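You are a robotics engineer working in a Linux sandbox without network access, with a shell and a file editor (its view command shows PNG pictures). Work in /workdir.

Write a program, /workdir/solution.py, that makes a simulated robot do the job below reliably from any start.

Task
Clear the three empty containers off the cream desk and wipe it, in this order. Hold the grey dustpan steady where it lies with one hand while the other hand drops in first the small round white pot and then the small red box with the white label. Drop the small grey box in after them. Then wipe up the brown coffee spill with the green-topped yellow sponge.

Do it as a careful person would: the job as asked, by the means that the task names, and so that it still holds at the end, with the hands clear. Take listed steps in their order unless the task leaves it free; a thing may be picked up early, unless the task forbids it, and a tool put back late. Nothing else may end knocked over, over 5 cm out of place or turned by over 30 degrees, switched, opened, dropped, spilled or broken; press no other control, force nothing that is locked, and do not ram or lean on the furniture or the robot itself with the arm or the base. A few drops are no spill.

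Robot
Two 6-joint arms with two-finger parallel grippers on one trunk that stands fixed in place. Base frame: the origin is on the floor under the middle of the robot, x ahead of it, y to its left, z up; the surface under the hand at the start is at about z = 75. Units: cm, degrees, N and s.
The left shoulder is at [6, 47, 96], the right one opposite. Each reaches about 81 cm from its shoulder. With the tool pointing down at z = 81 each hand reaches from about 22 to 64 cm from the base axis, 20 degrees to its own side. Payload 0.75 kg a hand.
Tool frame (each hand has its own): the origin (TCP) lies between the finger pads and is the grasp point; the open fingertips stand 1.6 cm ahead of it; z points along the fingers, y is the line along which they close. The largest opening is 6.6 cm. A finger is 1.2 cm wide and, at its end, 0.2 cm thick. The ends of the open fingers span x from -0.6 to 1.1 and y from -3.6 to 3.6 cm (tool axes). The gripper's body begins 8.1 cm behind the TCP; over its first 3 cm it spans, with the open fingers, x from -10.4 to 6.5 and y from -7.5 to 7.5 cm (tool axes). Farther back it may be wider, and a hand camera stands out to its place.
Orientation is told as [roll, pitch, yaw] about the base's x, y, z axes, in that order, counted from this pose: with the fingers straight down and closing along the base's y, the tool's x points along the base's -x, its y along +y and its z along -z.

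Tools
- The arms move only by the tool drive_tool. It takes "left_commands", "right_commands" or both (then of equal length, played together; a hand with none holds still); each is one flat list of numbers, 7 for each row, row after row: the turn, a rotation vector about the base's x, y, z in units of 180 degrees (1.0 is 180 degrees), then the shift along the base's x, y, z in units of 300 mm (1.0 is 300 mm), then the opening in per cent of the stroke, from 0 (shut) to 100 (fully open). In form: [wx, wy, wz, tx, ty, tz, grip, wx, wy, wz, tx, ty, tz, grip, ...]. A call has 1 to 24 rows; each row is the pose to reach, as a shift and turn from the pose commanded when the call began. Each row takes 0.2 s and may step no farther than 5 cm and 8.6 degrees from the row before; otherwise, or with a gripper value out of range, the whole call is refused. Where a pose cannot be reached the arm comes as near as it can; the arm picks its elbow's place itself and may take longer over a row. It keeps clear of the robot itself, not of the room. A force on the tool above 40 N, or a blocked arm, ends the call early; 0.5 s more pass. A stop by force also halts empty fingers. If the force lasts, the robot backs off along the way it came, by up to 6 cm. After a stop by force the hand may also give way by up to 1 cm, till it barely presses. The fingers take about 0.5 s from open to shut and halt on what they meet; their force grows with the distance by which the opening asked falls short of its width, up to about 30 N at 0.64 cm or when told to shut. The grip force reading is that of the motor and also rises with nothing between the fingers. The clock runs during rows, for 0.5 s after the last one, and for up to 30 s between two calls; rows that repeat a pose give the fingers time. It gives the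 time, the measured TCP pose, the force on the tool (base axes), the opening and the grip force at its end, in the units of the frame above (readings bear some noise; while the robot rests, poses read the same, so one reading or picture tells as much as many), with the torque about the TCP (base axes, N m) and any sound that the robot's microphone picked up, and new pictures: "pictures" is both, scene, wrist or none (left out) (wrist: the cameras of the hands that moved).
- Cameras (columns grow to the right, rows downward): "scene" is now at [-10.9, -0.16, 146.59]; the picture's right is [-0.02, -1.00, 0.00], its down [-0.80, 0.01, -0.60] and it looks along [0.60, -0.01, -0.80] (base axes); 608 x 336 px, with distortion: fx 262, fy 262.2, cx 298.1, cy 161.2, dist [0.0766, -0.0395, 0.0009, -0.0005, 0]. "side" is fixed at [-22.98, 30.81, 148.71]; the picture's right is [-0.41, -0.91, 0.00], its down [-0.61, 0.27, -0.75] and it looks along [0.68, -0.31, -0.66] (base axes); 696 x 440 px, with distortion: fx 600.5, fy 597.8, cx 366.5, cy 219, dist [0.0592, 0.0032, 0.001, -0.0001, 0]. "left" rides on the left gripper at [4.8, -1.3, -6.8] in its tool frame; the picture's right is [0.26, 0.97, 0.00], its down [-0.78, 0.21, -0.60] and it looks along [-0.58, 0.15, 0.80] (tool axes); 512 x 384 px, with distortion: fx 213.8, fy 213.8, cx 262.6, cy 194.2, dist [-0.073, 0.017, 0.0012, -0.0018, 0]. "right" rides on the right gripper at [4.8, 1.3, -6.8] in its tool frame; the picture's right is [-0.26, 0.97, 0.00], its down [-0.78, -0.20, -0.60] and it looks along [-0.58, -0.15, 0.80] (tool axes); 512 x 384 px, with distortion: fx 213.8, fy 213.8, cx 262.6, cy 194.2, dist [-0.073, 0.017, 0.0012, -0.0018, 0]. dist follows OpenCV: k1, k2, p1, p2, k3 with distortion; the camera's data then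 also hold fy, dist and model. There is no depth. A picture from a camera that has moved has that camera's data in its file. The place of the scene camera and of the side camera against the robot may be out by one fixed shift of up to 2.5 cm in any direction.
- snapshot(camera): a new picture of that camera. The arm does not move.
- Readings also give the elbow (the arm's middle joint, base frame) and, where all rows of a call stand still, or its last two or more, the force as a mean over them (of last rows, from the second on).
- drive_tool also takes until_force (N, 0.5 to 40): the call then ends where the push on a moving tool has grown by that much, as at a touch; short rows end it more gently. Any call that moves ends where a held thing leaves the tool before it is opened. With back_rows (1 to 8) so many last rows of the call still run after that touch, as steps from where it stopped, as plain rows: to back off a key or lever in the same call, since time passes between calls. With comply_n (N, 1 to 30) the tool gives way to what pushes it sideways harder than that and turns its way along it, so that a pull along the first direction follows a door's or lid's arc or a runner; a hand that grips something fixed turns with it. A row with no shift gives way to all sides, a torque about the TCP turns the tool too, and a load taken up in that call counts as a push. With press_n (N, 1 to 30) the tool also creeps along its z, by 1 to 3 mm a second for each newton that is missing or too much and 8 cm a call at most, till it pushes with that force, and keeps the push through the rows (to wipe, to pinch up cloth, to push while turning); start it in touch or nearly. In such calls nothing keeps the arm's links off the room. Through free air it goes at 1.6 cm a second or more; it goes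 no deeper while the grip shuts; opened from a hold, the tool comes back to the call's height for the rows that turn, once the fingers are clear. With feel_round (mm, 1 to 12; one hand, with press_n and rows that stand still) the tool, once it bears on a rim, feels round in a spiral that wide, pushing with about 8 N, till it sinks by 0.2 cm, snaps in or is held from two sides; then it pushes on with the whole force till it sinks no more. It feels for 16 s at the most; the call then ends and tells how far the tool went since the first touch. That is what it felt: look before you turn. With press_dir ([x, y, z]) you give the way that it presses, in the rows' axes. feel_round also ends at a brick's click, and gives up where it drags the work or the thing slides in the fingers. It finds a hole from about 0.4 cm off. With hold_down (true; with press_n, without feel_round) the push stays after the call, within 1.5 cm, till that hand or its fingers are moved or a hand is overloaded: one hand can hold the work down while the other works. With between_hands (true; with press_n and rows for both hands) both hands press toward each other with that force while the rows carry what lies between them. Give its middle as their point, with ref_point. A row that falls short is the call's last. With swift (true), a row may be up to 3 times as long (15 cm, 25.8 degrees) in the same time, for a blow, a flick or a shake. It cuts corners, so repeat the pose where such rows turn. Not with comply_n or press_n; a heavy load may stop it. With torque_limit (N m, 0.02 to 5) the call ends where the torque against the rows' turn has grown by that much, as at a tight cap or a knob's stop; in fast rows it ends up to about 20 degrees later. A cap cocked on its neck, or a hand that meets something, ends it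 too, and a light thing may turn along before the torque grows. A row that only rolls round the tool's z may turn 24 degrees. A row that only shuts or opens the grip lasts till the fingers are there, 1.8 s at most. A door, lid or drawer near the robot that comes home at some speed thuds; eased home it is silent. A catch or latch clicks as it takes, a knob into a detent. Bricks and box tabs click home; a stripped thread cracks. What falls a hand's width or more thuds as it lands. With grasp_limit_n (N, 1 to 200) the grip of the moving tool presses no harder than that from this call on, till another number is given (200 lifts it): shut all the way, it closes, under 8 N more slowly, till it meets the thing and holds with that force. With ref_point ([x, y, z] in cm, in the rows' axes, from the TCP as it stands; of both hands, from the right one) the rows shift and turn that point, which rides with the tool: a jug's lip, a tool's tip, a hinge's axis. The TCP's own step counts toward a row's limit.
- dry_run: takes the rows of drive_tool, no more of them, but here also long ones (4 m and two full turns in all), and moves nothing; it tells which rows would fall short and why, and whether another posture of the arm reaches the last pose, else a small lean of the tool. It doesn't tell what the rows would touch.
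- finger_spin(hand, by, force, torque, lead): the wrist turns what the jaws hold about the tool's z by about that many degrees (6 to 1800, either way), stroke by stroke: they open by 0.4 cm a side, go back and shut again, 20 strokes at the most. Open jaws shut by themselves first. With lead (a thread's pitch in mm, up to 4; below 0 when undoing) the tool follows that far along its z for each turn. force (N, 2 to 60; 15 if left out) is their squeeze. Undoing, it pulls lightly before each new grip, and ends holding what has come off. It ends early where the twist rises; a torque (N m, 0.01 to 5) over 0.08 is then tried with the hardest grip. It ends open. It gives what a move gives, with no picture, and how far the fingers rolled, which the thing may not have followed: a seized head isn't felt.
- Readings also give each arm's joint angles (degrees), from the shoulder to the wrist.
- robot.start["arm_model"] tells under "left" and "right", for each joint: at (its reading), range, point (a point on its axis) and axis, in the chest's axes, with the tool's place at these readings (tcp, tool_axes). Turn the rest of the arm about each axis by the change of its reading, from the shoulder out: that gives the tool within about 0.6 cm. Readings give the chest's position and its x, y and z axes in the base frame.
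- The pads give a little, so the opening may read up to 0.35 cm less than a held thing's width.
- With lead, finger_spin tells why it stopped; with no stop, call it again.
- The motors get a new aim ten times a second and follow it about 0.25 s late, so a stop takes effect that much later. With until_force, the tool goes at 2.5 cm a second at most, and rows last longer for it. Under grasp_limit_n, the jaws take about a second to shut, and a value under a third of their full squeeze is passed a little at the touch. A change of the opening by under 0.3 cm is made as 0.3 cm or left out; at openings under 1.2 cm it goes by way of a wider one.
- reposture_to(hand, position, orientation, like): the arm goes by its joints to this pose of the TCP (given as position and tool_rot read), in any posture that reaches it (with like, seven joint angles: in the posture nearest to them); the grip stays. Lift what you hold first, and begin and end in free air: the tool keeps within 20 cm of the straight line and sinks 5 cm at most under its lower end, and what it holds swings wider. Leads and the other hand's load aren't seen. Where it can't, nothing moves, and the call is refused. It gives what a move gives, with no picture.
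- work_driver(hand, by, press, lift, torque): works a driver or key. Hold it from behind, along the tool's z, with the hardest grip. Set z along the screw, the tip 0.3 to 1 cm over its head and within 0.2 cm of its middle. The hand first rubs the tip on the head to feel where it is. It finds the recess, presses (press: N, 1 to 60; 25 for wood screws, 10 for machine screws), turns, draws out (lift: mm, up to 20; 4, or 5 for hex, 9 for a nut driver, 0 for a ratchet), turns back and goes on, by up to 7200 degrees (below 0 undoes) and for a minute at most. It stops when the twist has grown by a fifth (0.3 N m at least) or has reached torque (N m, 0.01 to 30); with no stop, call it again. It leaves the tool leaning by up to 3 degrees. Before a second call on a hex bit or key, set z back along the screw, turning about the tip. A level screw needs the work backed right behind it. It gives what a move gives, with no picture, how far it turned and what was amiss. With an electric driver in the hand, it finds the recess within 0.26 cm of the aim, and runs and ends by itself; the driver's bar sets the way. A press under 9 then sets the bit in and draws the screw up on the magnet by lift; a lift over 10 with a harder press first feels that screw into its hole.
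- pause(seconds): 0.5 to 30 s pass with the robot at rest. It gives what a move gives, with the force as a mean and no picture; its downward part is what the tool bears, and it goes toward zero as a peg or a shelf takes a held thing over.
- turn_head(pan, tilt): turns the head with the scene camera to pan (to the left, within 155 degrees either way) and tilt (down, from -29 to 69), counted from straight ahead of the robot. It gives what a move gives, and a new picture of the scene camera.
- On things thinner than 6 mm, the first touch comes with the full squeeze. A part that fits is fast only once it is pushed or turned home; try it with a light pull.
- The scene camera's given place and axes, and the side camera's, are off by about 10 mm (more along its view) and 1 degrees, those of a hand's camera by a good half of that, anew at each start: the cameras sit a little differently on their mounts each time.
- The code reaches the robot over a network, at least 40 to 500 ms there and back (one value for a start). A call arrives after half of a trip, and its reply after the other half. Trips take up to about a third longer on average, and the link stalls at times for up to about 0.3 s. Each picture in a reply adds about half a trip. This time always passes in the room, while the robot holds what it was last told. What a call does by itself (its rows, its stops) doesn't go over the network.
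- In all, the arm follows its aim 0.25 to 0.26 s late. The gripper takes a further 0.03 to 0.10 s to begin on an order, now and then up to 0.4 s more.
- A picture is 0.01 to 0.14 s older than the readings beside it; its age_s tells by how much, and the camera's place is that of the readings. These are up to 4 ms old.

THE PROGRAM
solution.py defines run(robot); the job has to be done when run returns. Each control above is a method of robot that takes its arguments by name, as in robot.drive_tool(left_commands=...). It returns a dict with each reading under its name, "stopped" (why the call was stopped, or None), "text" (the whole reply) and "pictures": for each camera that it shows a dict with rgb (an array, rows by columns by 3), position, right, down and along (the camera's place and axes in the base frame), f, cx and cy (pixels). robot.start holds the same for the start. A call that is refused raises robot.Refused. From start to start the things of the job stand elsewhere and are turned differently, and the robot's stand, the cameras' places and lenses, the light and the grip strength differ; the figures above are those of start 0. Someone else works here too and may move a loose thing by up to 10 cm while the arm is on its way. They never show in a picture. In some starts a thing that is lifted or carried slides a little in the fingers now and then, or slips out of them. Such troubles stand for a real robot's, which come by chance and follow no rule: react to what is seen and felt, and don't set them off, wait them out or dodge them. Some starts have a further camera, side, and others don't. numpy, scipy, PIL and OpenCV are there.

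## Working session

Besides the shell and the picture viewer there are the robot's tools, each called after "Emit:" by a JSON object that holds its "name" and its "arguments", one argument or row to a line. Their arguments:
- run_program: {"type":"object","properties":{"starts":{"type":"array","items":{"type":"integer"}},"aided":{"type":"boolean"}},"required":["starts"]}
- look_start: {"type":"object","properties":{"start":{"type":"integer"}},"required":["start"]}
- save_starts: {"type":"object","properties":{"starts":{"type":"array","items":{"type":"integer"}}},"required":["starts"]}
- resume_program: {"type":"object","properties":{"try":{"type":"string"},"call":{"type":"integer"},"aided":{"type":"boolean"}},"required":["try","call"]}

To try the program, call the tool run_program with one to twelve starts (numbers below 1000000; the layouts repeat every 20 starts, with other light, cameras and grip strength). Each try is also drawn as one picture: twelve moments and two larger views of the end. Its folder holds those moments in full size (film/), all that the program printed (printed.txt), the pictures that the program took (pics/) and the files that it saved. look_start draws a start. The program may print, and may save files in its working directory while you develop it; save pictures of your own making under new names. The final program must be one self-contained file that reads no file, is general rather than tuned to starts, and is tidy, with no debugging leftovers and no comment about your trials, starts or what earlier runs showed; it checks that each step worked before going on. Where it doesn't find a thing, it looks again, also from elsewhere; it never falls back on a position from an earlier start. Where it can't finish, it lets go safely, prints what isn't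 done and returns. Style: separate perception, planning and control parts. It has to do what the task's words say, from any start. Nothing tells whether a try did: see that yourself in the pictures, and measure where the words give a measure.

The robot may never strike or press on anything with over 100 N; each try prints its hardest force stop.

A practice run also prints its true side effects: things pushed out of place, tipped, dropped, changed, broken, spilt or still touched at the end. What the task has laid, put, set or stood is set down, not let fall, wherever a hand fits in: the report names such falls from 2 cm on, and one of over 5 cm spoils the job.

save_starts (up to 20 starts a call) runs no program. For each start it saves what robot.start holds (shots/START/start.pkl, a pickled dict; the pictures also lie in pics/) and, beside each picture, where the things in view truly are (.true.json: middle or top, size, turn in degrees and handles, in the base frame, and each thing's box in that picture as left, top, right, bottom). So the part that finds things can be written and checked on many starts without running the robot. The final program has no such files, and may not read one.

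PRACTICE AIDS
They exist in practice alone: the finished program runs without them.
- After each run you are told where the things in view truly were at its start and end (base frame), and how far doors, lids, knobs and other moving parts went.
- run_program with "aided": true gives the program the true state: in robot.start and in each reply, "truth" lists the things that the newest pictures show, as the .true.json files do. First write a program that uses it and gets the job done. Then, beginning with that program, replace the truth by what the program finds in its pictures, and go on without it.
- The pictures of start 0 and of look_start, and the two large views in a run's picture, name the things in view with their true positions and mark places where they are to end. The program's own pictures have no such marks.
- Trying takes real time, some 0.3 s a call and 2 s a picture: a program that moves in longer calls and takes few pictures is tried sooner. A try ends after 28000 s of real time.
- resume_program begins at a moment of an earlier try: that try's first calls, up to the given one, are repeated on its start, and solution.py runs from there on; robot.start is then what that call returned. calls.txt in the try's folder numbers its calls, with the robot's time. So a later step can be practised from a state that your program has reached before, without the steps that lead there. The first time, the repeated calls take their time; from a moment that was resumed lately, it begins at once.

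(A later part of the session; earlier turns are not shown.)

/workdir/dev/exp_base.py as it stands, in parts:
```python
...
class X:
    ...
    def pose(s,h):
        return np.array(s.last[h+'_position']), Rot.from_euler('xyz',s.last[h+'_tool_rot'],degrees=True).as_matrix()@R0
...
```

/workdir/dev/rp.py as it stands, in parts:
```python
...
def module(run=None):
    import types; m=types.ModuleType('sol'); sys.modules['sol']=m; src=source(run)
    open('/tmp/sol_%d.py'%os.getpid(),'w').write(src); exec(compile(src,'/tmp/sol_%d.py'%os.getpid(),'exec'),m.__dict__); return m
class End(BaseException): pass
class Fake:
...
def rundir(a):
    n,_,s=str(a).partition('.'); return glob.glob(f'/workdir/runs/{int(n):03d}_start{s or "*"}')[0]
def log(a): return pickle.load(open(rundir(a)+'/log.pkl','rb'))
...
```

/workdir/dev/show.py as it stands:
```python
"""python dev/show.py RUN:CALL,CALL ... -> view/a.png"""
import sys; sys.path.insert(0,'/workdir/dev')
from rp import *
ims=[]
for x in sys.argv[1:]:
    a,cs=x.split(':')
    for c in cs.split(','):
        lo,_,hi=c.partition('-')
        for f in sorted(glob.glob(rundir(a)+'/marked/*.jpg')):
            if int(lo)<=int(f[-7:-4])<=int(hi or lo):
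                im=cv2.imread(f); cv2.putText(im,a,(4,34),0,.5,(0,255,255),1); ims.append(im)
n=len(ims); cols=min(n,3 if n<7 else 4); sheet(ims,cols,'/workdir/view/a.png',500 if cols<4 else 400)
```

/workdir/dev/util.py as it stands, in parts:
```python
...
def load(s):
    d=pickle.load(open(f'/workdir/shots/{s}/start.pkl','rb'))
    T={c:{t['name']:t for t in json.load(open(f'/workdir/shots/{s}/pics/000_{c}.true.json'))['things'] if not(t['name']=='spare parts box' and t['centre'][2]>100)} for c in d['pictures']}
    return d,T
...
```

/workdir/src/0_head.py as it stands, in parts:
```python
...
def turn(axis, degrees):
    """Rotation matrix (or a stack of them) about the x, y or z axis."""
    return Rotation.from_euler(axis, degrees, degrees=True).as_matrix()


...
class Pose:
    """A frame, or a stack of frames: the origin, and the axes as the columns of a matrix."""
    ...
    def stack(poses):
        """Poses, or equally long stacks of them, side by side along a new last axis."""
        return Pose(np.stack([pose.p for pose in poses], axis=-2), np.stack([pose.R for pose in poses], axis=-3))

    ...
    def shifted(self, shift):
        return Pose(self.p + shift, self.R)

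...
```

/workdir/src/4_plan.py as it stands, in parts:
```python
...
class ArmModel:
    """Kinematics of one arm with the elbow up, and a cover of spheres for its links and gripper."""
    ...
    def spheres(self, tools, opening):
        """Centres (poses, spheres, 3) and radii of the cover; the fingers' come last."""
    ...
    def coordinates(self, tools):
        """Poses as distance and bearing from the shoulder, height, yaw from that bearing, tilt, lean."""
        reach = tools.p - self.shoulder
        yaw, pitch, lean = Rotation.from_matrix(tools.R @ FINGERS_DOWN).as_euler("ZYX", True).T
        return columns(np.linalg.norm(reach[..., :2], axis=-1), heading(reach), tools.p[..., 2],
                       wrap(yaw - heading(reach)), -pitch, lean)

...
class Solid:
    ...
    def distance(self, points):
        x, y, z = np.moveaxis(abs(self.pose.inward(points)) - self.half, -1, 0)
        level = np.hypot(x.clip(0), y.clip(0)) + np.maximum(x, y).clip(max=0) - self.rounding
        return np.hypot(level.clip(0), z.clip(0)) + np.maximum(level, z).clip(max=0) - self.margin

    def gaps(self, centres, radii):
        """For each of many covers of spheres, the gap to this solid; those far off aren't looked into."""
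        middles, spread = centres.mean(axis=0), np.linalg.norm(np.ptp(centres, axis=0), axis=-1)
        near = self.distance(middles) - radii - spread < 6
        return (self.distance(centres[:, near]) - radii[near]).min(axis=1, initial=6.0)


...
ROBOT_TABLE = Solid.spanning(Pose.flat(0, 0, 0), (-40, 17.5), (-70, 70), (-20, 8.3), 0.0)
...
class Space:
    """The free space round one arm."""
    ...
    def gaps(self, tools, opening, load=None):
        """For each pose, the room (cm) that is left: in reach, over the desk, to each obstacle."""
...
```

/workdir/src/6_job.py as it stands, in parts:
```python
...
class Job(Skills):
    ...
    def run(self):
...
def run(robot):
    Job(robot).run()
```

View /workdir/view/a.png

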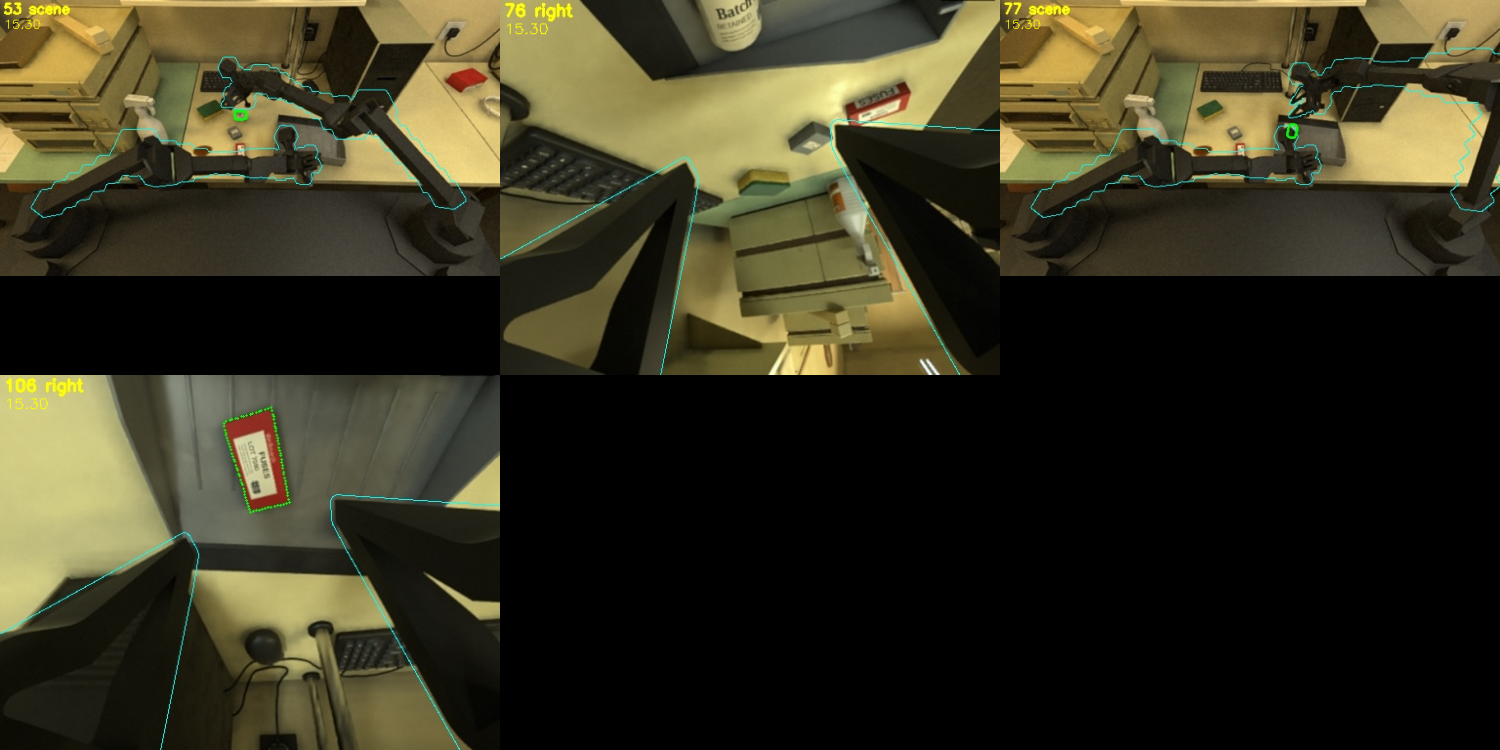

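```bash
cd /workdir && export OMP_NUM_THREADS=1 OPENBLAS_NUM_THREADS=1; grep -n "^ 51 " runs/015_start30/trace.txt | cut -c1-10; awk '/^ 2[5-9] |^ 3[0-9] |^ 4[0-9] |^ 50 |^\[(2[5-9]|3[0-9]|4[0-9])\] (close|place)/' runs/015_start30/trace.txt | cut -c1-150; ls runs/015_start30/marked; grep -h "set_opening<grip" runs/015_*/trace.txt | awk '{for(i=1;i<=NF;i++) if($i=="op") printf "%s/%s ", $(i+1), $(i+2)}'
```

```text
69: 51 r n
 26 l n21 t  66  26.8 -17.8  88.6 lag -0.0  0.4 -0.1 F -3 21 3 op 6.60 g0 go<take  
 28 l n 1 t  68  27.0 -18.7  85.8 lag -0.2  0.4 -0.3 F -5 20 4 op 6.60 g0 descend<take  
 29 l n 1 t  68  27.4 -19.2  84.9 lag -0.2  0.4 -0.2 F -4 21 4 op 6.60 g0 descend<take  
 30 l n 1 t  69  27.7 -19.6  83.7 lag -0.2  0.4 -0.2 F -5 20 6 op 6.60 g0 descend<take  
 31 l n 1 t  70  27.8 -19.8  83.5 lag -0.2  0.4 -0.2 F -7 22 5 op 6.60 g0 descend<take  
 33 l n 1 t  71  28.2 -20.2  81.8 lag -0.2  0.4 -0.2 F -6 22 5 op 6.60 g0 descend<take  
 34 l n 1 t  72  28.4 -20.7  80.7 lag -0.2  0.5 -0.2 F -3 24 6 op 6.60 g0 descend<take  
 35 l n 1 t  73  28.6 -21.3  79.6 lag -0.3  0.4 -0.2 F -6 25 6 op 6.60 g0 descend<take  
 36 l n 1 t  74  28.7 -21.3  79.3 lag -0.3  0.3 -0.2 F -5 25 7 op 6.60 g0 descend<take  
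 37 l n 3 t  77  28.9 -21.3  79.3 lag -0.1  0.3 -0.2 F -5 24 6 op 2.85 g10 set_opening<grip  
 38 l n 1 t  79  28.9 -21.2  79.3 lag -0.1  0.4 -0.7 F -1 9 2 op 2.85 g10 hold_pan<clear  
 39 r n20 t  83  51.1   3.3  87.5 lag -0.3 -0.5 -0.5 F -14 -14 3 op 6.60 g0 go<take  
[40] close right white pot ('white e+0.2,+0.1,+0.1,+0', 'vs exp', array([ 0.12, -0.08,  0.07]), 0.0)
 41 r n 1 t  85  51.9   4.2  85.1 lag -0.2 -0.6 -0.5 F -15 -16 3 op 6.60 g0 descend<take  
 42 r n 1 t  86  51.9   4.6  84.1 lag -0.3 -0.6 -0.4 F -15 -17 3 op 6.60 g0 descend<take  
 43 r n 1 t  86  52.4   5.2  83.0 lag -0.2 -0.5 -0.4 F -18 -17 3 op 6.60 g0 descend<take  
 44 r n 1 t  87  52.2   5.3  82.6 lag -0.3 -0.4 -0.4 F -18 -17 3 op 6.60 g0 descend<take  
[45] close right white pot ('white e+0.5,+0.6,+0.3,+0', 'vs exp', array([0.32, 0.54, 0.2 ]), 0.0)
 46 r n 1 t  88  53.0   6.0  81.1 lag -0.3 -0.5 -0.4 F -19 -19 3 op 6.60 g0 descend<take  
 47 r n 1 t  89  53.4   6.5  80.0 lag -0.1 -0.6 -0.4 F -20 -22 5 op 6.60 g0 descend<take  
 48 r n 1 t  90  53.4   6.9  78.9 lag -0.2 -0.6 -0.5 F -20 -21 4 op 6.60 g0 descend<take  
 49 r n 1 t  91  53.5   7.0  78.7 lag -0.2 -0.6 -0.4 F -20 -22 5 op 6.60 g0 descend<take  
 50 r n 3 t  95  53.4   7.2  78.7 lag -0.3 -0.5 -0.4 F -15 -15 5 op 2.94 g9 set_opening<grip  
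005.jpg
007.jpg
009.jpg
011.jpg
013.jpg
016.jpg
018.jpg
020.jpg
022.jpg
024.jpg
025.jpg
027.jpg
032.jpg
040.jpg
045.jpg
053.jpg
055.jpg
060.jpg
076.jpg
077.jpg
078.jpg
081.jpg
083.jpg
089.jpg
106.jpg
111.jpg
113.jpg
118.jpg
126.jpg
135.jpg
136.jpg
139.jpg
144.jpg
171.jpg
2.58/g9 3.27/g10 3.40/g10 4.90/g9 2.26/g9 2.40/g11 3.29/g10 3.40/g11 4.89/g12 4.89/g12 2.30/g8 2.35/g10 3.28/g13 3.52/g10 5.08/g12 2.13/g9 2.36/g9 3.29/g10 2.19/g12 3.16/g11 3.40/g11 4.08/g12 5.32/g10 2.19/g10 2.39/g11 3.29/g12 3.40/g11 4.12/g11 3.29/g10 2.19/g11 3.40/g10 2.19/g11 4.08/g10 2.32/g10 3.07/g10 3.42/g10 4.90/g10 2.34/g8 2.85/g10 2.94/g9 3.30/g10 3.42/g9 3.90/g10 2.43/g8 2.35/g9 3.28/g10 3.41/g10 2.33/g13 3.28/g10 3.38/g12 5.40/g13 2.32/g8 2.36/g10 3.28/g10 3.40/g10 
```

```bash
cd /workdir && export OMP_NUM_THREADS=1 OPENBLAS_NUM_THREADS=1; python dev/show.py 15.30:40,45,55,60,27,32
```

```text
(no output)
```

View /workdir/view/a.png

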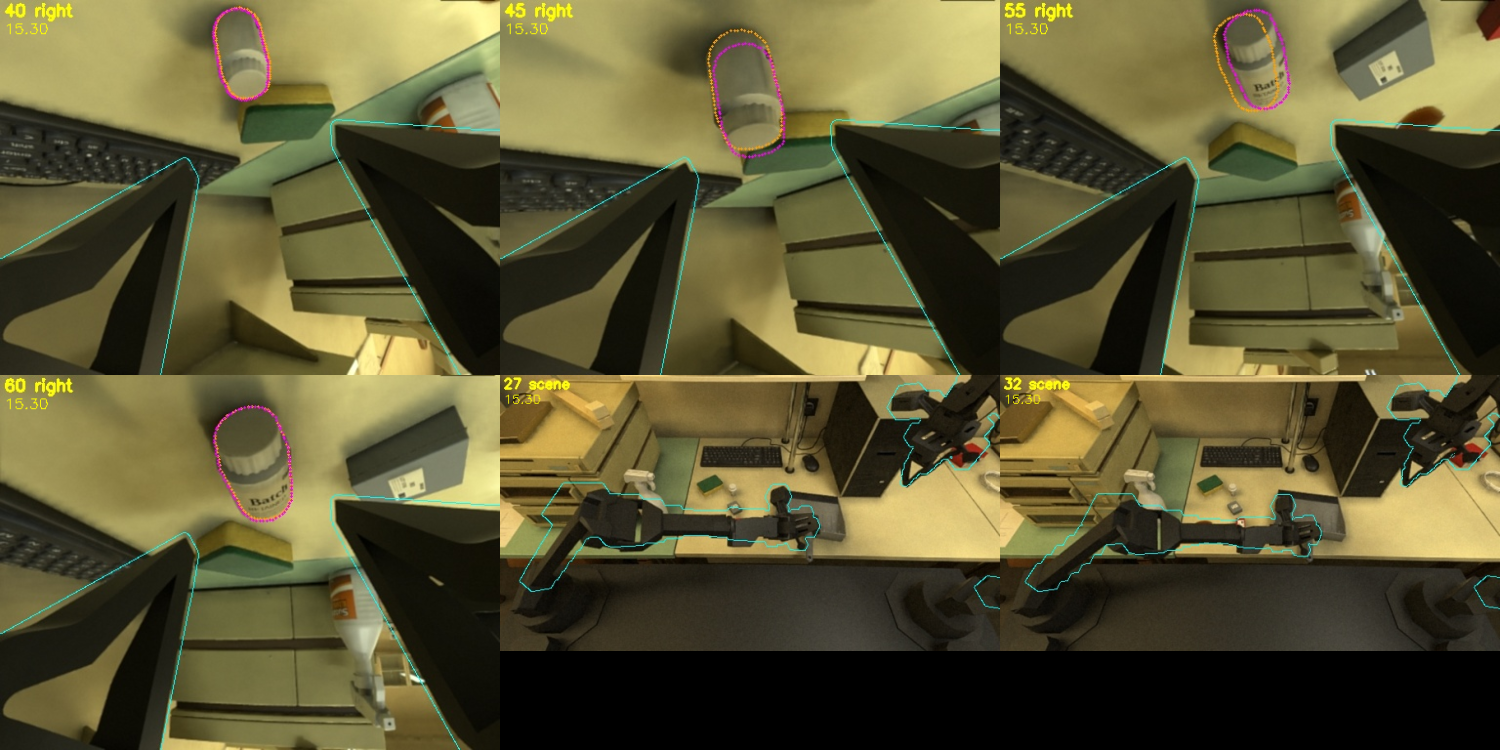

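```bash
cd /workdir && export OMP_NUM_THREADS=1 OPENBLAS_NUM_THREADS=1; cat > /tmp/t27.py <<'EOF'
import sys; sys.path.insert(0,'/workdir/dev')
from rp import *
a='15.27'; S=module(rundir(a)); fake=Fake(log(a))
orr=S.Space.route
def route(s,start,goal,opening,load=None):
    r=orr(s,start,goal,opening,load)
    if r is None:
        print('start',s.arm.coordinates(start).round(),'goal',s.arm.coordinates(goal).round(),goal.p.round(1))
        P=S.Pose.stack([start,goal,goal.shifted(-2*S.UP)]+[goal.shifted(z*S.UP) for z in (3,6,10,15,20)]); print(s.gaps(P,opening,load).round(1))
        print([ (x.pose.p.round(0).tolist()) for x in s.solids])
        pickle.dump(([(x.pose.p,x.pose.R,x.half,x.margin,x.rounding) for x in s.solids],s.other_arm,s.calibration.errors,(start.p,start.R),(goal.p,goal.R),fake.start),open('/tmp/r27.pkl','wb'))
        raise End('x')
    return r
S.Space.route=route
try: S.run(fake)
except End as e: print(e)
EOF
python /tmp/t27.py; python dev/show.py 15.27:127
```

```text
Setback: the white pot is not where it was.
start [ 19. -50. 114.  -0.  -0.  -1.] goal [ 44. -27.  85. -12.  -0.   0.] [45.2 26.7 85. ]
[[ 1.9 44.4 12.   6.   6.   6.   6.   6.   6.   6.   6.   6.   6.   6.
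   6.   6.   6.   6.   6.   6.   6.   6.   6.  47.9]
 [ 5.5 14.9 12.   6.   6.   6.   6.   6.   6.   6.   6.   6.   6.   6.
   6.   6.   3.7  1.9  0.5  6.   6.   6.   6.  52.5]
 [ 5.2 12.9 12.   5.5  6.   6.   6.   6.   6.   6.   6.   6.   6.   6.
   6.   6.   2.2  1.9  0.5  6.   4.5  6.   6.  53.1]
 [ 5.8 17.9 12.   6.   6.   6.   6.   6.   6.   6.   6.   6.   6.   6.
   6.   6.   6.   2.4  0.5  6.   6.   6.   6.  51.6]
 [ 6.1 20.9 12.   6.   6.   6.   6.   6.   6.   6.   6.   6.   6.   6.
   6.   6.   6.   4.3  0.5  6.   6.   6.   6.  50.4]
 [ 6.  24.9 12.   6.   6.   6.   6.   6.   6.   6.   6.   6.   6.   6.
   6.   6.   6.   6.   1.8  6.   6.   6.   6.  48.9]
 [ 4.9 29.9 12.   6.   6.   6.   6.   6.   6.   4.4  6.   6.   6.   6.
   6.   6.   6.   6.   6.   6.   6.   6.   6.  47.4]
 [ 3.7 34.9 12.   6.   6.   6.   6.   6.   6.   4.1  6.   6.   6.   6.
   6.   6.   6.   6.   6.   6.   6.   6.   6.  46.3]]
[[61.0, 69.0, 92.0], [67.0, 69.0, 112.0], [73.0, 4.0, 76.0], [65.0, -19.0, 102.0], [68.0, -28.0, 77.0], [67.0, -45.0, 93.0], [76.0, 3.0, 127.0], [37.0, -16.0, 77.0], [40.0, -4.0, 77.0], [50.0, -5.0, 75.0], [37.0, -28.0, 77.0], [47.0, -29.0, 75.0], [30.0, -15.0, 80.0], [35.0, 34.0, 81.0], [35.0, 34.0, 90.0], [35.0, 34.0, 96.0], [44.0, -10.0, 76.0], [50.0, 21.0, 77.0], [50.0, -9.0, 78.0], [47.0, -19.0, 76.0]]
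x
```

View /workdir/view/a.png

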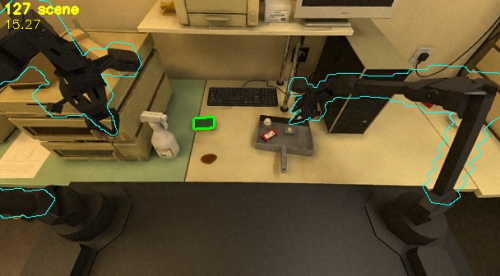

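```bash
cd /workdir && export OMP_NUM_THREADS=1 OPENBLAS_NUM_THREADS=1; grep -n "robot\|Setback\|close right red\|close left red" runs/015_start25/trace.txt | cut -c1-200 | head -30; python - <<'EOF'
import sys; sys.path.insert(0,'dev')
from rp import *
L=log('15.25'); n=0
for i,(m,k,r) in enumerate(L):
    if r.get('stopped') and n<4: n+=1; print(i,r['stopped'],r['right_position'],r['right_tool_rot'],r['right_opening'], [l for l in r['text'].split('\n') if 'reach' in l or 'clear' in l])
for t in L[0][2]['truth']: print(t['name'],t['centre'],t.get('yaw'))
EOF
python dev/show.py 15.25:5,70-79
```

```text
67:[65] close left red box ('red b e+0.5,+0.2,-0.1,-0', 'vs exp', array([ 0.02, -0.1 , -0.11]), 0.2)
72:[70] close left red box ('red b e+0.4,+0.2,-0.1,-0', 'vs exp', array([-0.03,  0.03,  0.03]), 0.0)
79:Setback: the left hand met something on its way down.
83:[80] close left red box None
85:Setback: the red box is not where it was.
87:[83] close left red box ('red b e+0.5,+0.2,-0.1,+0', 'vs exp', array([ 0.01, -0.13,  0.05]), -0.2)
92:[88] close left red box ('red b e+0.5,+0.2,-0.1,+0', 'vs exp', array([0.02, 0.05, 0.04]), -0.0)
99:Setback: the left hand met something on its way down.
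103:[98] close left red box ('red b e+0.4,-0.0,-0.1,-0', 'vs exp', array([-0.66, -0.36, -0.06]), 8.3)
108:[103] close left red box ('red b e+0.5,+0.0,-0.1,-0', 'vs exp', array([ 0.06,  0.09, -0.04]), 0.3)
115:Setback: the left hand met something on its way down.
119:[113] close left red box ('red b e+0.5,+0.1,-0.1,-0', 'vs exp', array([-0.5 , -0.26, -0.07]), 9.6)
124:[118] close left red box ('red b e+0.4,+0.1,-0.1,-0', 'vs exp', array([-0.03,  0.06, -0.05]), 0.0)
131:Setback: the left hand met something on its way down.
135:[128] close left red box ('red b e+0.4,-0.0,-0.1,-0', 'vs exp', array([-0.57, -0.35, -0.12]), 10.5)
140:[133] close left red box ('red b e+0.4,+0.1,-0.1,-0', 'vs exp', array([0.02, 0.1 , 0.02]), 0.1)
147:Setback: the left hand met something on its way down.
dustpan [37.3, -16.6, 78.2] 169.0
tablet pot [41.1, 11.1, 77.5] -72.0
spare parts box [22.9, 8.1, 75.9] 103.0
washer box [52.4, 3.4, 76.0] -106.0
sponge [50.8, 12.9, 76.6] None
alcohol spray bottle trigger [34.7, 30.5, 94.5] None
alcohol spray bottle [35.2, 33.5, 87.0] 80.0
short stack detector power switch [30.0, 44.0, 91.8] None
short stack pump power switch [30.0, 44.0, 78.2] None
short stack pump test key [30.3, 48.0, 80.0] None
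short stack pump run key [30.3, 48.0, 77.8] None
printer power switch [61.1, -0.5, 119.8] None
printer paper tray [70.3, 11.5, 117.4] None
paper pack [73.3, 11.5, 117.4] -90.0
yellow duster [76.7, 30.9, 116.8] None
spare parts box [70.0, -9.5, 118.5] -90.0
```

View /workdir/view/a.png

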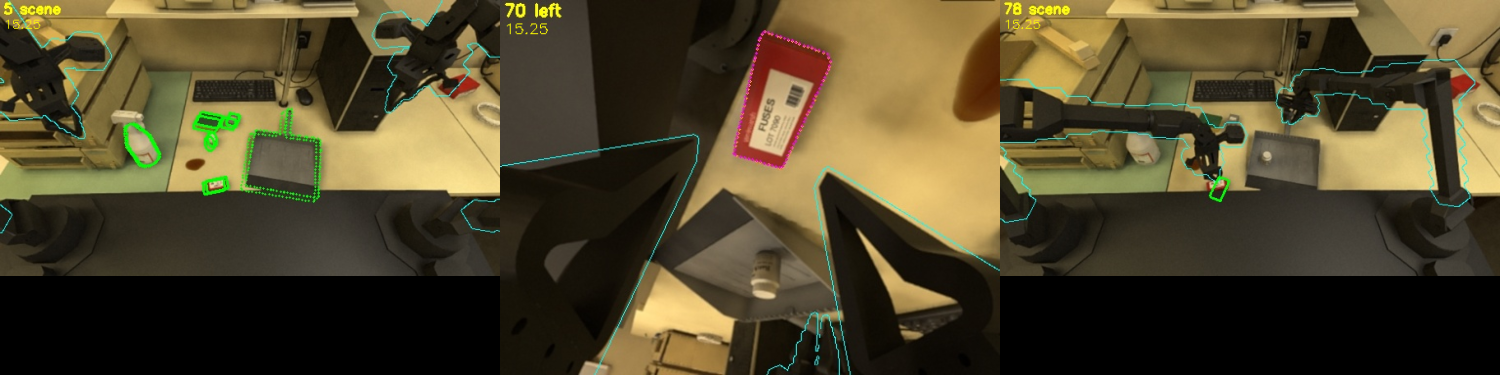

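```bash
cd /workdir && export OMP_NUM_THREADS=1 OPENBLAS_NUM_THREADS=1; sed -n '66,80p;92,99p' runs/015_start25/trace.txt | cut -c1-150; cat > /tmp/t25.py <<'EOF'
import sys; sys.path.insert(0,'/workdir/dev')
from rp import *
S=module()
import re
for a in sorted(glob.glob('/workdir/runs/01[1-5]_*')):
    try: L=pickle.load(open(a+'/log.pkl','rb'))
    except: continue
    arms={h:S.ArmModel(h,L[0][2]) for h in S.SIDES}
    for i,(m,k,r) in enumerate(L):
        if m!='drive_tool' or 'text' not in r: continue
        h='left' if 'left_commands' in k else 'right'
        t=S.Pose(np.array([r[h+'_position']]),(S.turn('xyz',r[h+'_tool_rot'])@S.FINGERS_DOWN)[None])
        out=[]
        for op in (6.6,r[h+'_opening']):
            c,rad=arms[h].spheres(t,op); g=(S.ROBOT_TABLE.distance(c[0])-rad)[12:]; out.append((round(g.min(),2),int(g.argmin())+12,len(rad)))
        msg=[l for l in r['text'].split('\n') if 'out of reach' in l]
        if out[0][0]<1.2 or (msg and 'stretched' not in msg[0]): print(a[-11:],i,r[h+'_position'],r[h+'_tool_rot'],r[h+'_opening'],out,msg[0][50:170] if msg else '')
EOF
python /tmp/t25.py | cut -c1-260 | head -40
```

```text
 64 l n 9 t 124  23.4   8.1  86.2 lag -0.2  0.3 -1.3 F 8 -16 -4 op 6.60 g0 go<take  
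[65] close left red box ('red b e+0.5,+0.2,-0.1,-0', 'vs exp', array([ 0.02, -0.1 , -0.11]), 0.2)
 66 l n 1 t 126  23.9   7.5  85.8 lag  0.1  0.2  0.1 F 3 -4 5 op 6.60 g0 descend<take  
 67 l n 1 t 127  23.7   7.4  83.8 lag  0.1  0.2  0.7 F 2 -2 7 op 6.60 g0 descend<take  
 68 l n 1 t 128  23.5   7.3  81.9 lag  0.0  0.2  0.6 F 2 -3 6 op 6.60 g0 descend<take  
 69 l n 1 t 129  23.4   7.3  81.6 lag -0.1  0.3  0.5 F -3 4 6 op 6.60 g0 descend<take  
[70] close left red box ('red b e+0.4,+0.2,-0.1,-0', 'vs exp', array([-0.03,  0.03,  0.03]), 0.0)
 71 l n 1 t 131  23.5   7.2  80.0 lag -0.2  0.4  0.5 F -2 4 6 op 6.60 g0 descend<take  
 72 l n 1 t 132  23.6   7.0  79.7 lag -0.1  0.4  1.5 F -0 1 6 op 6.60 g0 descend<take OUT 
 73 l n 1 t 134  23.6   7.0  79.6 lag  0.1  0.2  1.7 F 1 1 6 op 6.60 g0 descend<take OUT 
 74 l n 1 t 135  23.6   7.0  79.6 lag  0.1  0.2  1.9 F 0 1 6 op 6.60 g0 descend<take OUT 
 75 l n 1 t 136  23.6   7.0  79.6 lag  0.1  0.2  1.9 F -0 2 5 op 6.60 g0 descend<take OUT 
 76 l n 1 t 137  23.6   7.0  79.5 lag  0.1  0.2  1.9 F -1 2 5 op 6.60 g0 descend<take OUT 
Setback: the left hand met something on its way down.
 77 l n 5 t 139  23.3   7.7  87.0 lag -0.2  0.7 -2.3 F -0 1 -10 op 6.60 g0 rise<recover  
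[88] close left red box ('red b e+0.5,+0.2,-0.1,+0', 'vs exp', array([0.02, 0.05, 0.04]), -0.0)
 89 l n 1 t 158  23.8   8.5  80.1 lag  0.1  0.1  0.2 F 1 -4 7 op 6.60 g0 descend<take OUT 
 90 l n 1 t 159  23.8   8.5  80.0 lag -0.1  0.1  1.2 F 1 -2 6 op 6.60 g0 descend<take OUT 
 91 l n 1 t 161  23.8   8.5  80.0 lag -0.1  0.3  2.4 F 1 -1 6 op 6.60 g0 descend<take OUT 
 92 l n 1 t 162  23.8   8.5  80.0 lag -0.1  0.3  2.6 F 0 -0 5 op 6.60 g0 descend<take OUT 
 93 l n 1 t 163  23.8   8.5  80.0 lag -0.1  0.3  2.6 F 0 -1 7 op 6.60 g0 descend<take OUT 
 94 l n 1 t 164  23.8   8.6  79.9 lag -0.1  0.3  2.6 F -1 0 6 op 6.60 g0 descend<take OUT 
Setback: the left hand met something on its way down.
/011_start0 32 [25.28, -17.18, 80.02] [-2.4, -14.6, 24.8] 6.61 [(np.float64(1.06), 31, 45), (np.float64(1.06), 31, 45)] 
/011_start0 33 [25.35, -17.22, 79.96] [-2.3, -14.4, 25.0] 2.2 [(np.float64(1.08), 31, 45), (np.float64(1.08), 31, 45)] 
/011_start0 34 [25.17, -17.48, 79.93] [-2.9, -13.5, 25.2] 2.2 [(np.float64(1.07), 31, 45), (np.float64(1.07), 31, 45)] 
015_start24 36 [23.59, -11.96, 79.76] [11.4, -13.8, -14.7] 6.6 [(np.float64(0.79), 31, 45), (np.float64(0.79), 31, 45)] 
015_start24 37 [23.57, -11.95, 79.67] [11.3, -13.8, -14.4] 2.35 [(np.float64(0.71), 31, 45), (np.float64(0.71), 31, 45)] 
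015_start24 38 [23.48, -12.09, 79.66] [10.8, -13.9, -14.1] 2.31 [(np.float64(0.68), 31, 45), (np.float64(0.68), 31, 45)] 
015_start24 86 [23.47, -12.17, 79.66] [10.7, -13.6, -14.4] 3.72 [(np.float64(0.72), 31, 45), (np.float64(0.72), 31, 45)] 
015_start25 68 [23.48, 7.28, 81.91] [-6.0, -11.3, -75.3] 6.6 [(np.float64(1.19), 42, 45), (np.float64(1.19), 42, 45)] 
015_start25 69 [23.38, 7.34, 81.58] [-6.3, -11.1, -75.5] 6.6 [(np.float64(0.97), 42, 45), (np.float64(0.97), 42, 45)] 
015_start25 71 [23.47, 7.2, 79.99] [-6.4, -11.1, -75.4] 6.6 [(np.float64(0.64), 43, 45), (np.float64(0.64), 43, 45)] 
015_start25 72 [23.6, 6.99, 79.65] [-6.2, -11.6, -75.3] 6.6 [(np.float64(0.56), 43, 45), (np.float64(0.56), 43, 45)] rm can: row 1 (row 1: the arm would meet the robot's body; short by 0.9 cm and 0.0 degrees)
015_start25 73 [23.59, 7.0, 79.63] [-6.2, -11.6, -75.3] 6.6 [(np.float64(0.54), 43, 45), (np.float64(0.54), 43, 45)] rm can: row 1 (row 1: the arm would meet the robot's body; short by 2.1 cm and 0.0 degrees)
015_start25 74 [23.58, 7.01, 79.6] [-6.3, -11.6, -75.3] 6.6 [(np.float64(0.53), 43, 45), (np.float64(0.53), 43, 45)] rm can: row 1 (row 1: the arm would meet the robot's body; short by 2.4 cm and 0.0 degrees)
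015_start25 75 [23.58, 7.01, 79.56] [-6.3, -11.6, -75.3] 6.6 [(np.float64(0.52), 43, 45), (np.float64(0.52), 43, 45)] rm can: row 1 (row 1: the arm would meet the robot's body; short by 2.4 cm and 0.0 degrees)
015_start25 76 [23.57, 7.01, 79.54] [-6.3, -11.6, -75.3] 6.6 [(np.float64(0.5), 43, 45), (np.float64(0.5), 43, 45)] rm can: row 1 (row 1: the arm would meet the robot's body; short by 2.4 cm and 0.0 degrees)
015_start25 86 [23.85, 8.61, 81.7] [-1.3, -9.1, -76.3] 6.6 [(np.float64(1.17), 42, 45), (np.float64(1.17), 42, 45)] 
015_start25 87 [23.83, 8.57, 81.39] [-1.3, -9.1, -76.1] 6.6 [(np.float64(1.08), 42, 45), (np.float64(1.08), 42, 45)] 
015_start25 89 [23.84, 8.47, 80.1] [-1.4, -9.2, -76.1] 6.6 [(np.float64(0.56), 43, 45), (np.float64(0.56), 43, 45)] rm can: row 1 (row 1: the arm would meet the robot's body; short by 0.4 cm and 0.0 degrees)
015_start25 90 [23.83, 8.5, 80.05] [-1.4, -9.1, -76.1] 6.6 [(np.float64(0.53), 43, 45), (np.float64(0.53), 43, 45)] rm can: row 1 (row 1: the arm would meet the robot's body; short by 1.6 cm and 0.0 degrees)
015_start25 91 [23.81, 8.52, 80.02] [-1.4, -9.1, -76.1] 6.6 [(np.float64(0.5), 43, 45), (np.float64(0.5), 43, 45)] rm can: row 1 (row 1: the arm would meet the robot's body; short by 2.9 cm and 0.0 degrees)
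015_start25 92 [23.8, 8.54, 79.99] [-1.4, -9.0, -76.1] 6.6 [(np.float64(0.48), 43, 45), (np.float64(0.48), 43, 45)] rm can: row 1 (row 1: the arm would meet the robot's body; short by 3.2 cm and 0.0 degrees)
015_start25 93 [23.8, 8.54, 79.95] [-1.5, -9.0, -76.1] 6.6 [(np.float64(0.47), 43, 45), (np.float64(0.47), 43, 45)] rm can: row 1 (row 1: the arm would meet the robot's body; short by 3.0 cm and 0.0 degrees)
015_start25 94 [23.79, 8.55, 79.93] [-1.5, -9.0, -76.1] 6.6 [(np.float64(0.46), 43, 45), (np.float64(0.46), 43, 45)] rm can: row 1 (row 1: the arm would meet the robot's body; short by 3.0 cm and 0.0 degrees)
015_start25 101 [23.07, 9.45, 81.89] [-9.6, -24.9, -72.8] 6.6 [(np.float64(0.81), 42, 45), (np.float64(0.81), 42, 45)] 
015_start25 102 [23.03, 9.34, 81.72] [-9.6, -24.8, -72.9] 6.6 [(np.float64(0.69), 42, 45), (np.float64(0.69), 42, 45)] 
015_start25 104 [23.13, 9.13, 80.73] [-9.7, -24.9, -72.7] 6.6 [(np.float64(0.49), 42, 45), (np.float64(0.49), 42, 45)] rm can: row 1 (row 1: the arm would meet the robot's body; short by 0.5 cm and 0.0 degrees)
015_start25 105 [23.15, 9.1, 80.69] [-9.7, -24.9, -72.7] 6.6 [(np.float64(0.51), 42, 45), (np.float64(0.51), 42, 45)] rm can: row 1 (row 1: the arm would meet the robot's body; short by 1.9 cm and 0.0 degrees)
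015_start25 106 [23.14, 9.06, 80.7] [-9.7, -24.9, -72.7] 6.6 [(np.float64(0.5), 42, 45), (np.float64(0.5), 42, 45)] rm can: row 1 (row 1: the arm would meet the robot's body; short by 3.2 cm and 0.0 degrees)
015_start25 107 [23.16, 9.03, 80.69] [-9.7, -25.0, -72.7] 6.6 [(np.float64(0.52), 42, 45), (np.float64(0.52), 42, 45)] rm can: row 1 (row 1: the arm would meet the robot's body; short by 3.5 cm and 0.0 degrees)
015_start25 108 [23.16, 8.99, 80.68] [-9.7, -25.0, -72.7] 6.6 [(np.float64(0.52), 42, 45), (np.float64(0.52), 42, 45)] rm can: row 1 (row 1: the arm would meet the robot's body; short by 3.4 cm and 0.0 degrees)
015_start25 109 [23.17, 8.97, 80.68] [-9.7, -25.0, -72.8] 6.6 [(np.float64(0.53), 42, 45), (np.float64(0.53), 42, 45)] rm can: row 1 (row 1: the arm would meet the robot's body; short by 3.2 cm and 0.0 degrees)
015_start25 116 [22.8, 9.59, 81.7] [-8.8, -21.6, -73.5] 6.6 [(np.float64(0.51), 42, 45), (np.float64(0.51), 42, 45)] 
015_start25 117 [23.08, 9.01, 81.71] [-8.5, -22.4, -73.6] 6.6 [(np.float64(0.71), 42, 45), (np.float64(0.71), 42, 45)] 
015_start25 119 [23.27, 8.64, 80.79] [-8.3, -23.2, -73.4] 6.6 [(np.float64(0.6), 42, 45), (np.float64(0.6), 42, 45)] rm can: row 1 (row 1: the arm would meet the robot's body; short by 0.5 cm and 0.0 degrees)
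015_start25 120 [23.27, 8.62, 80.76] [-8.4, -23.2, -73.3] 6.6 [(np.float64(0.6), 42, 45), (np.float64(0.6), 42, 45)] rm can: row 1 (row 1: the arm would meet the robot's body; short by 2.0 cm and 1.0 degrees)
015_start25 121 [23.27, 8.63, 80.74] [-8.4, -23.2, -73.3] 6.6 [(np.float64(0.6), 42, 45), (np.float64(0.6), 42, 45)] rm can: row 1 (row 1: the arm would meet the robot's body; short by 3.0 cm and 1.0 degrees)
015_start25 122 [23.27, 8.63, 80.74] [-8.4, -23.2, -73.3] 6.6 [(np.float64(0.6), 42, 45), (np.float64(0.6), 42, 45)] rm can: row 1 (row 1: the arm would meet the robot's body; short by 3.4 cm and 1.0 degrees)
015_start25 123 [23.27, 8.63, 80.73] [-8.4, -23.2, -73.3] 6.6 [(np.float64(0.6), 42, 45), (np.float64(0.6), 42, 45)] rm can: row 1 (row 1: the arm would meet the robot's body; short by 3.4 cm and 1.0 degrees)
015_start25 124 [23.26, 8.64, 80.71] [-8.4, -23.2, -73.3] 6.6 [(np.float64(0.59), 42, 45), (np.float64(0.59), 42, 45)] rm can: row 1 (row 1: the arm would meet the robot's body; short by 3.6 cm and 1.0 degrees)
015_start25 131 [23.05, 9.34, 81.84] [-10.1, -21.9, -73.3] 6.6 [(np.float64(0.88), 42, 45), (np.float64(0.88), 42, 45)] 
```

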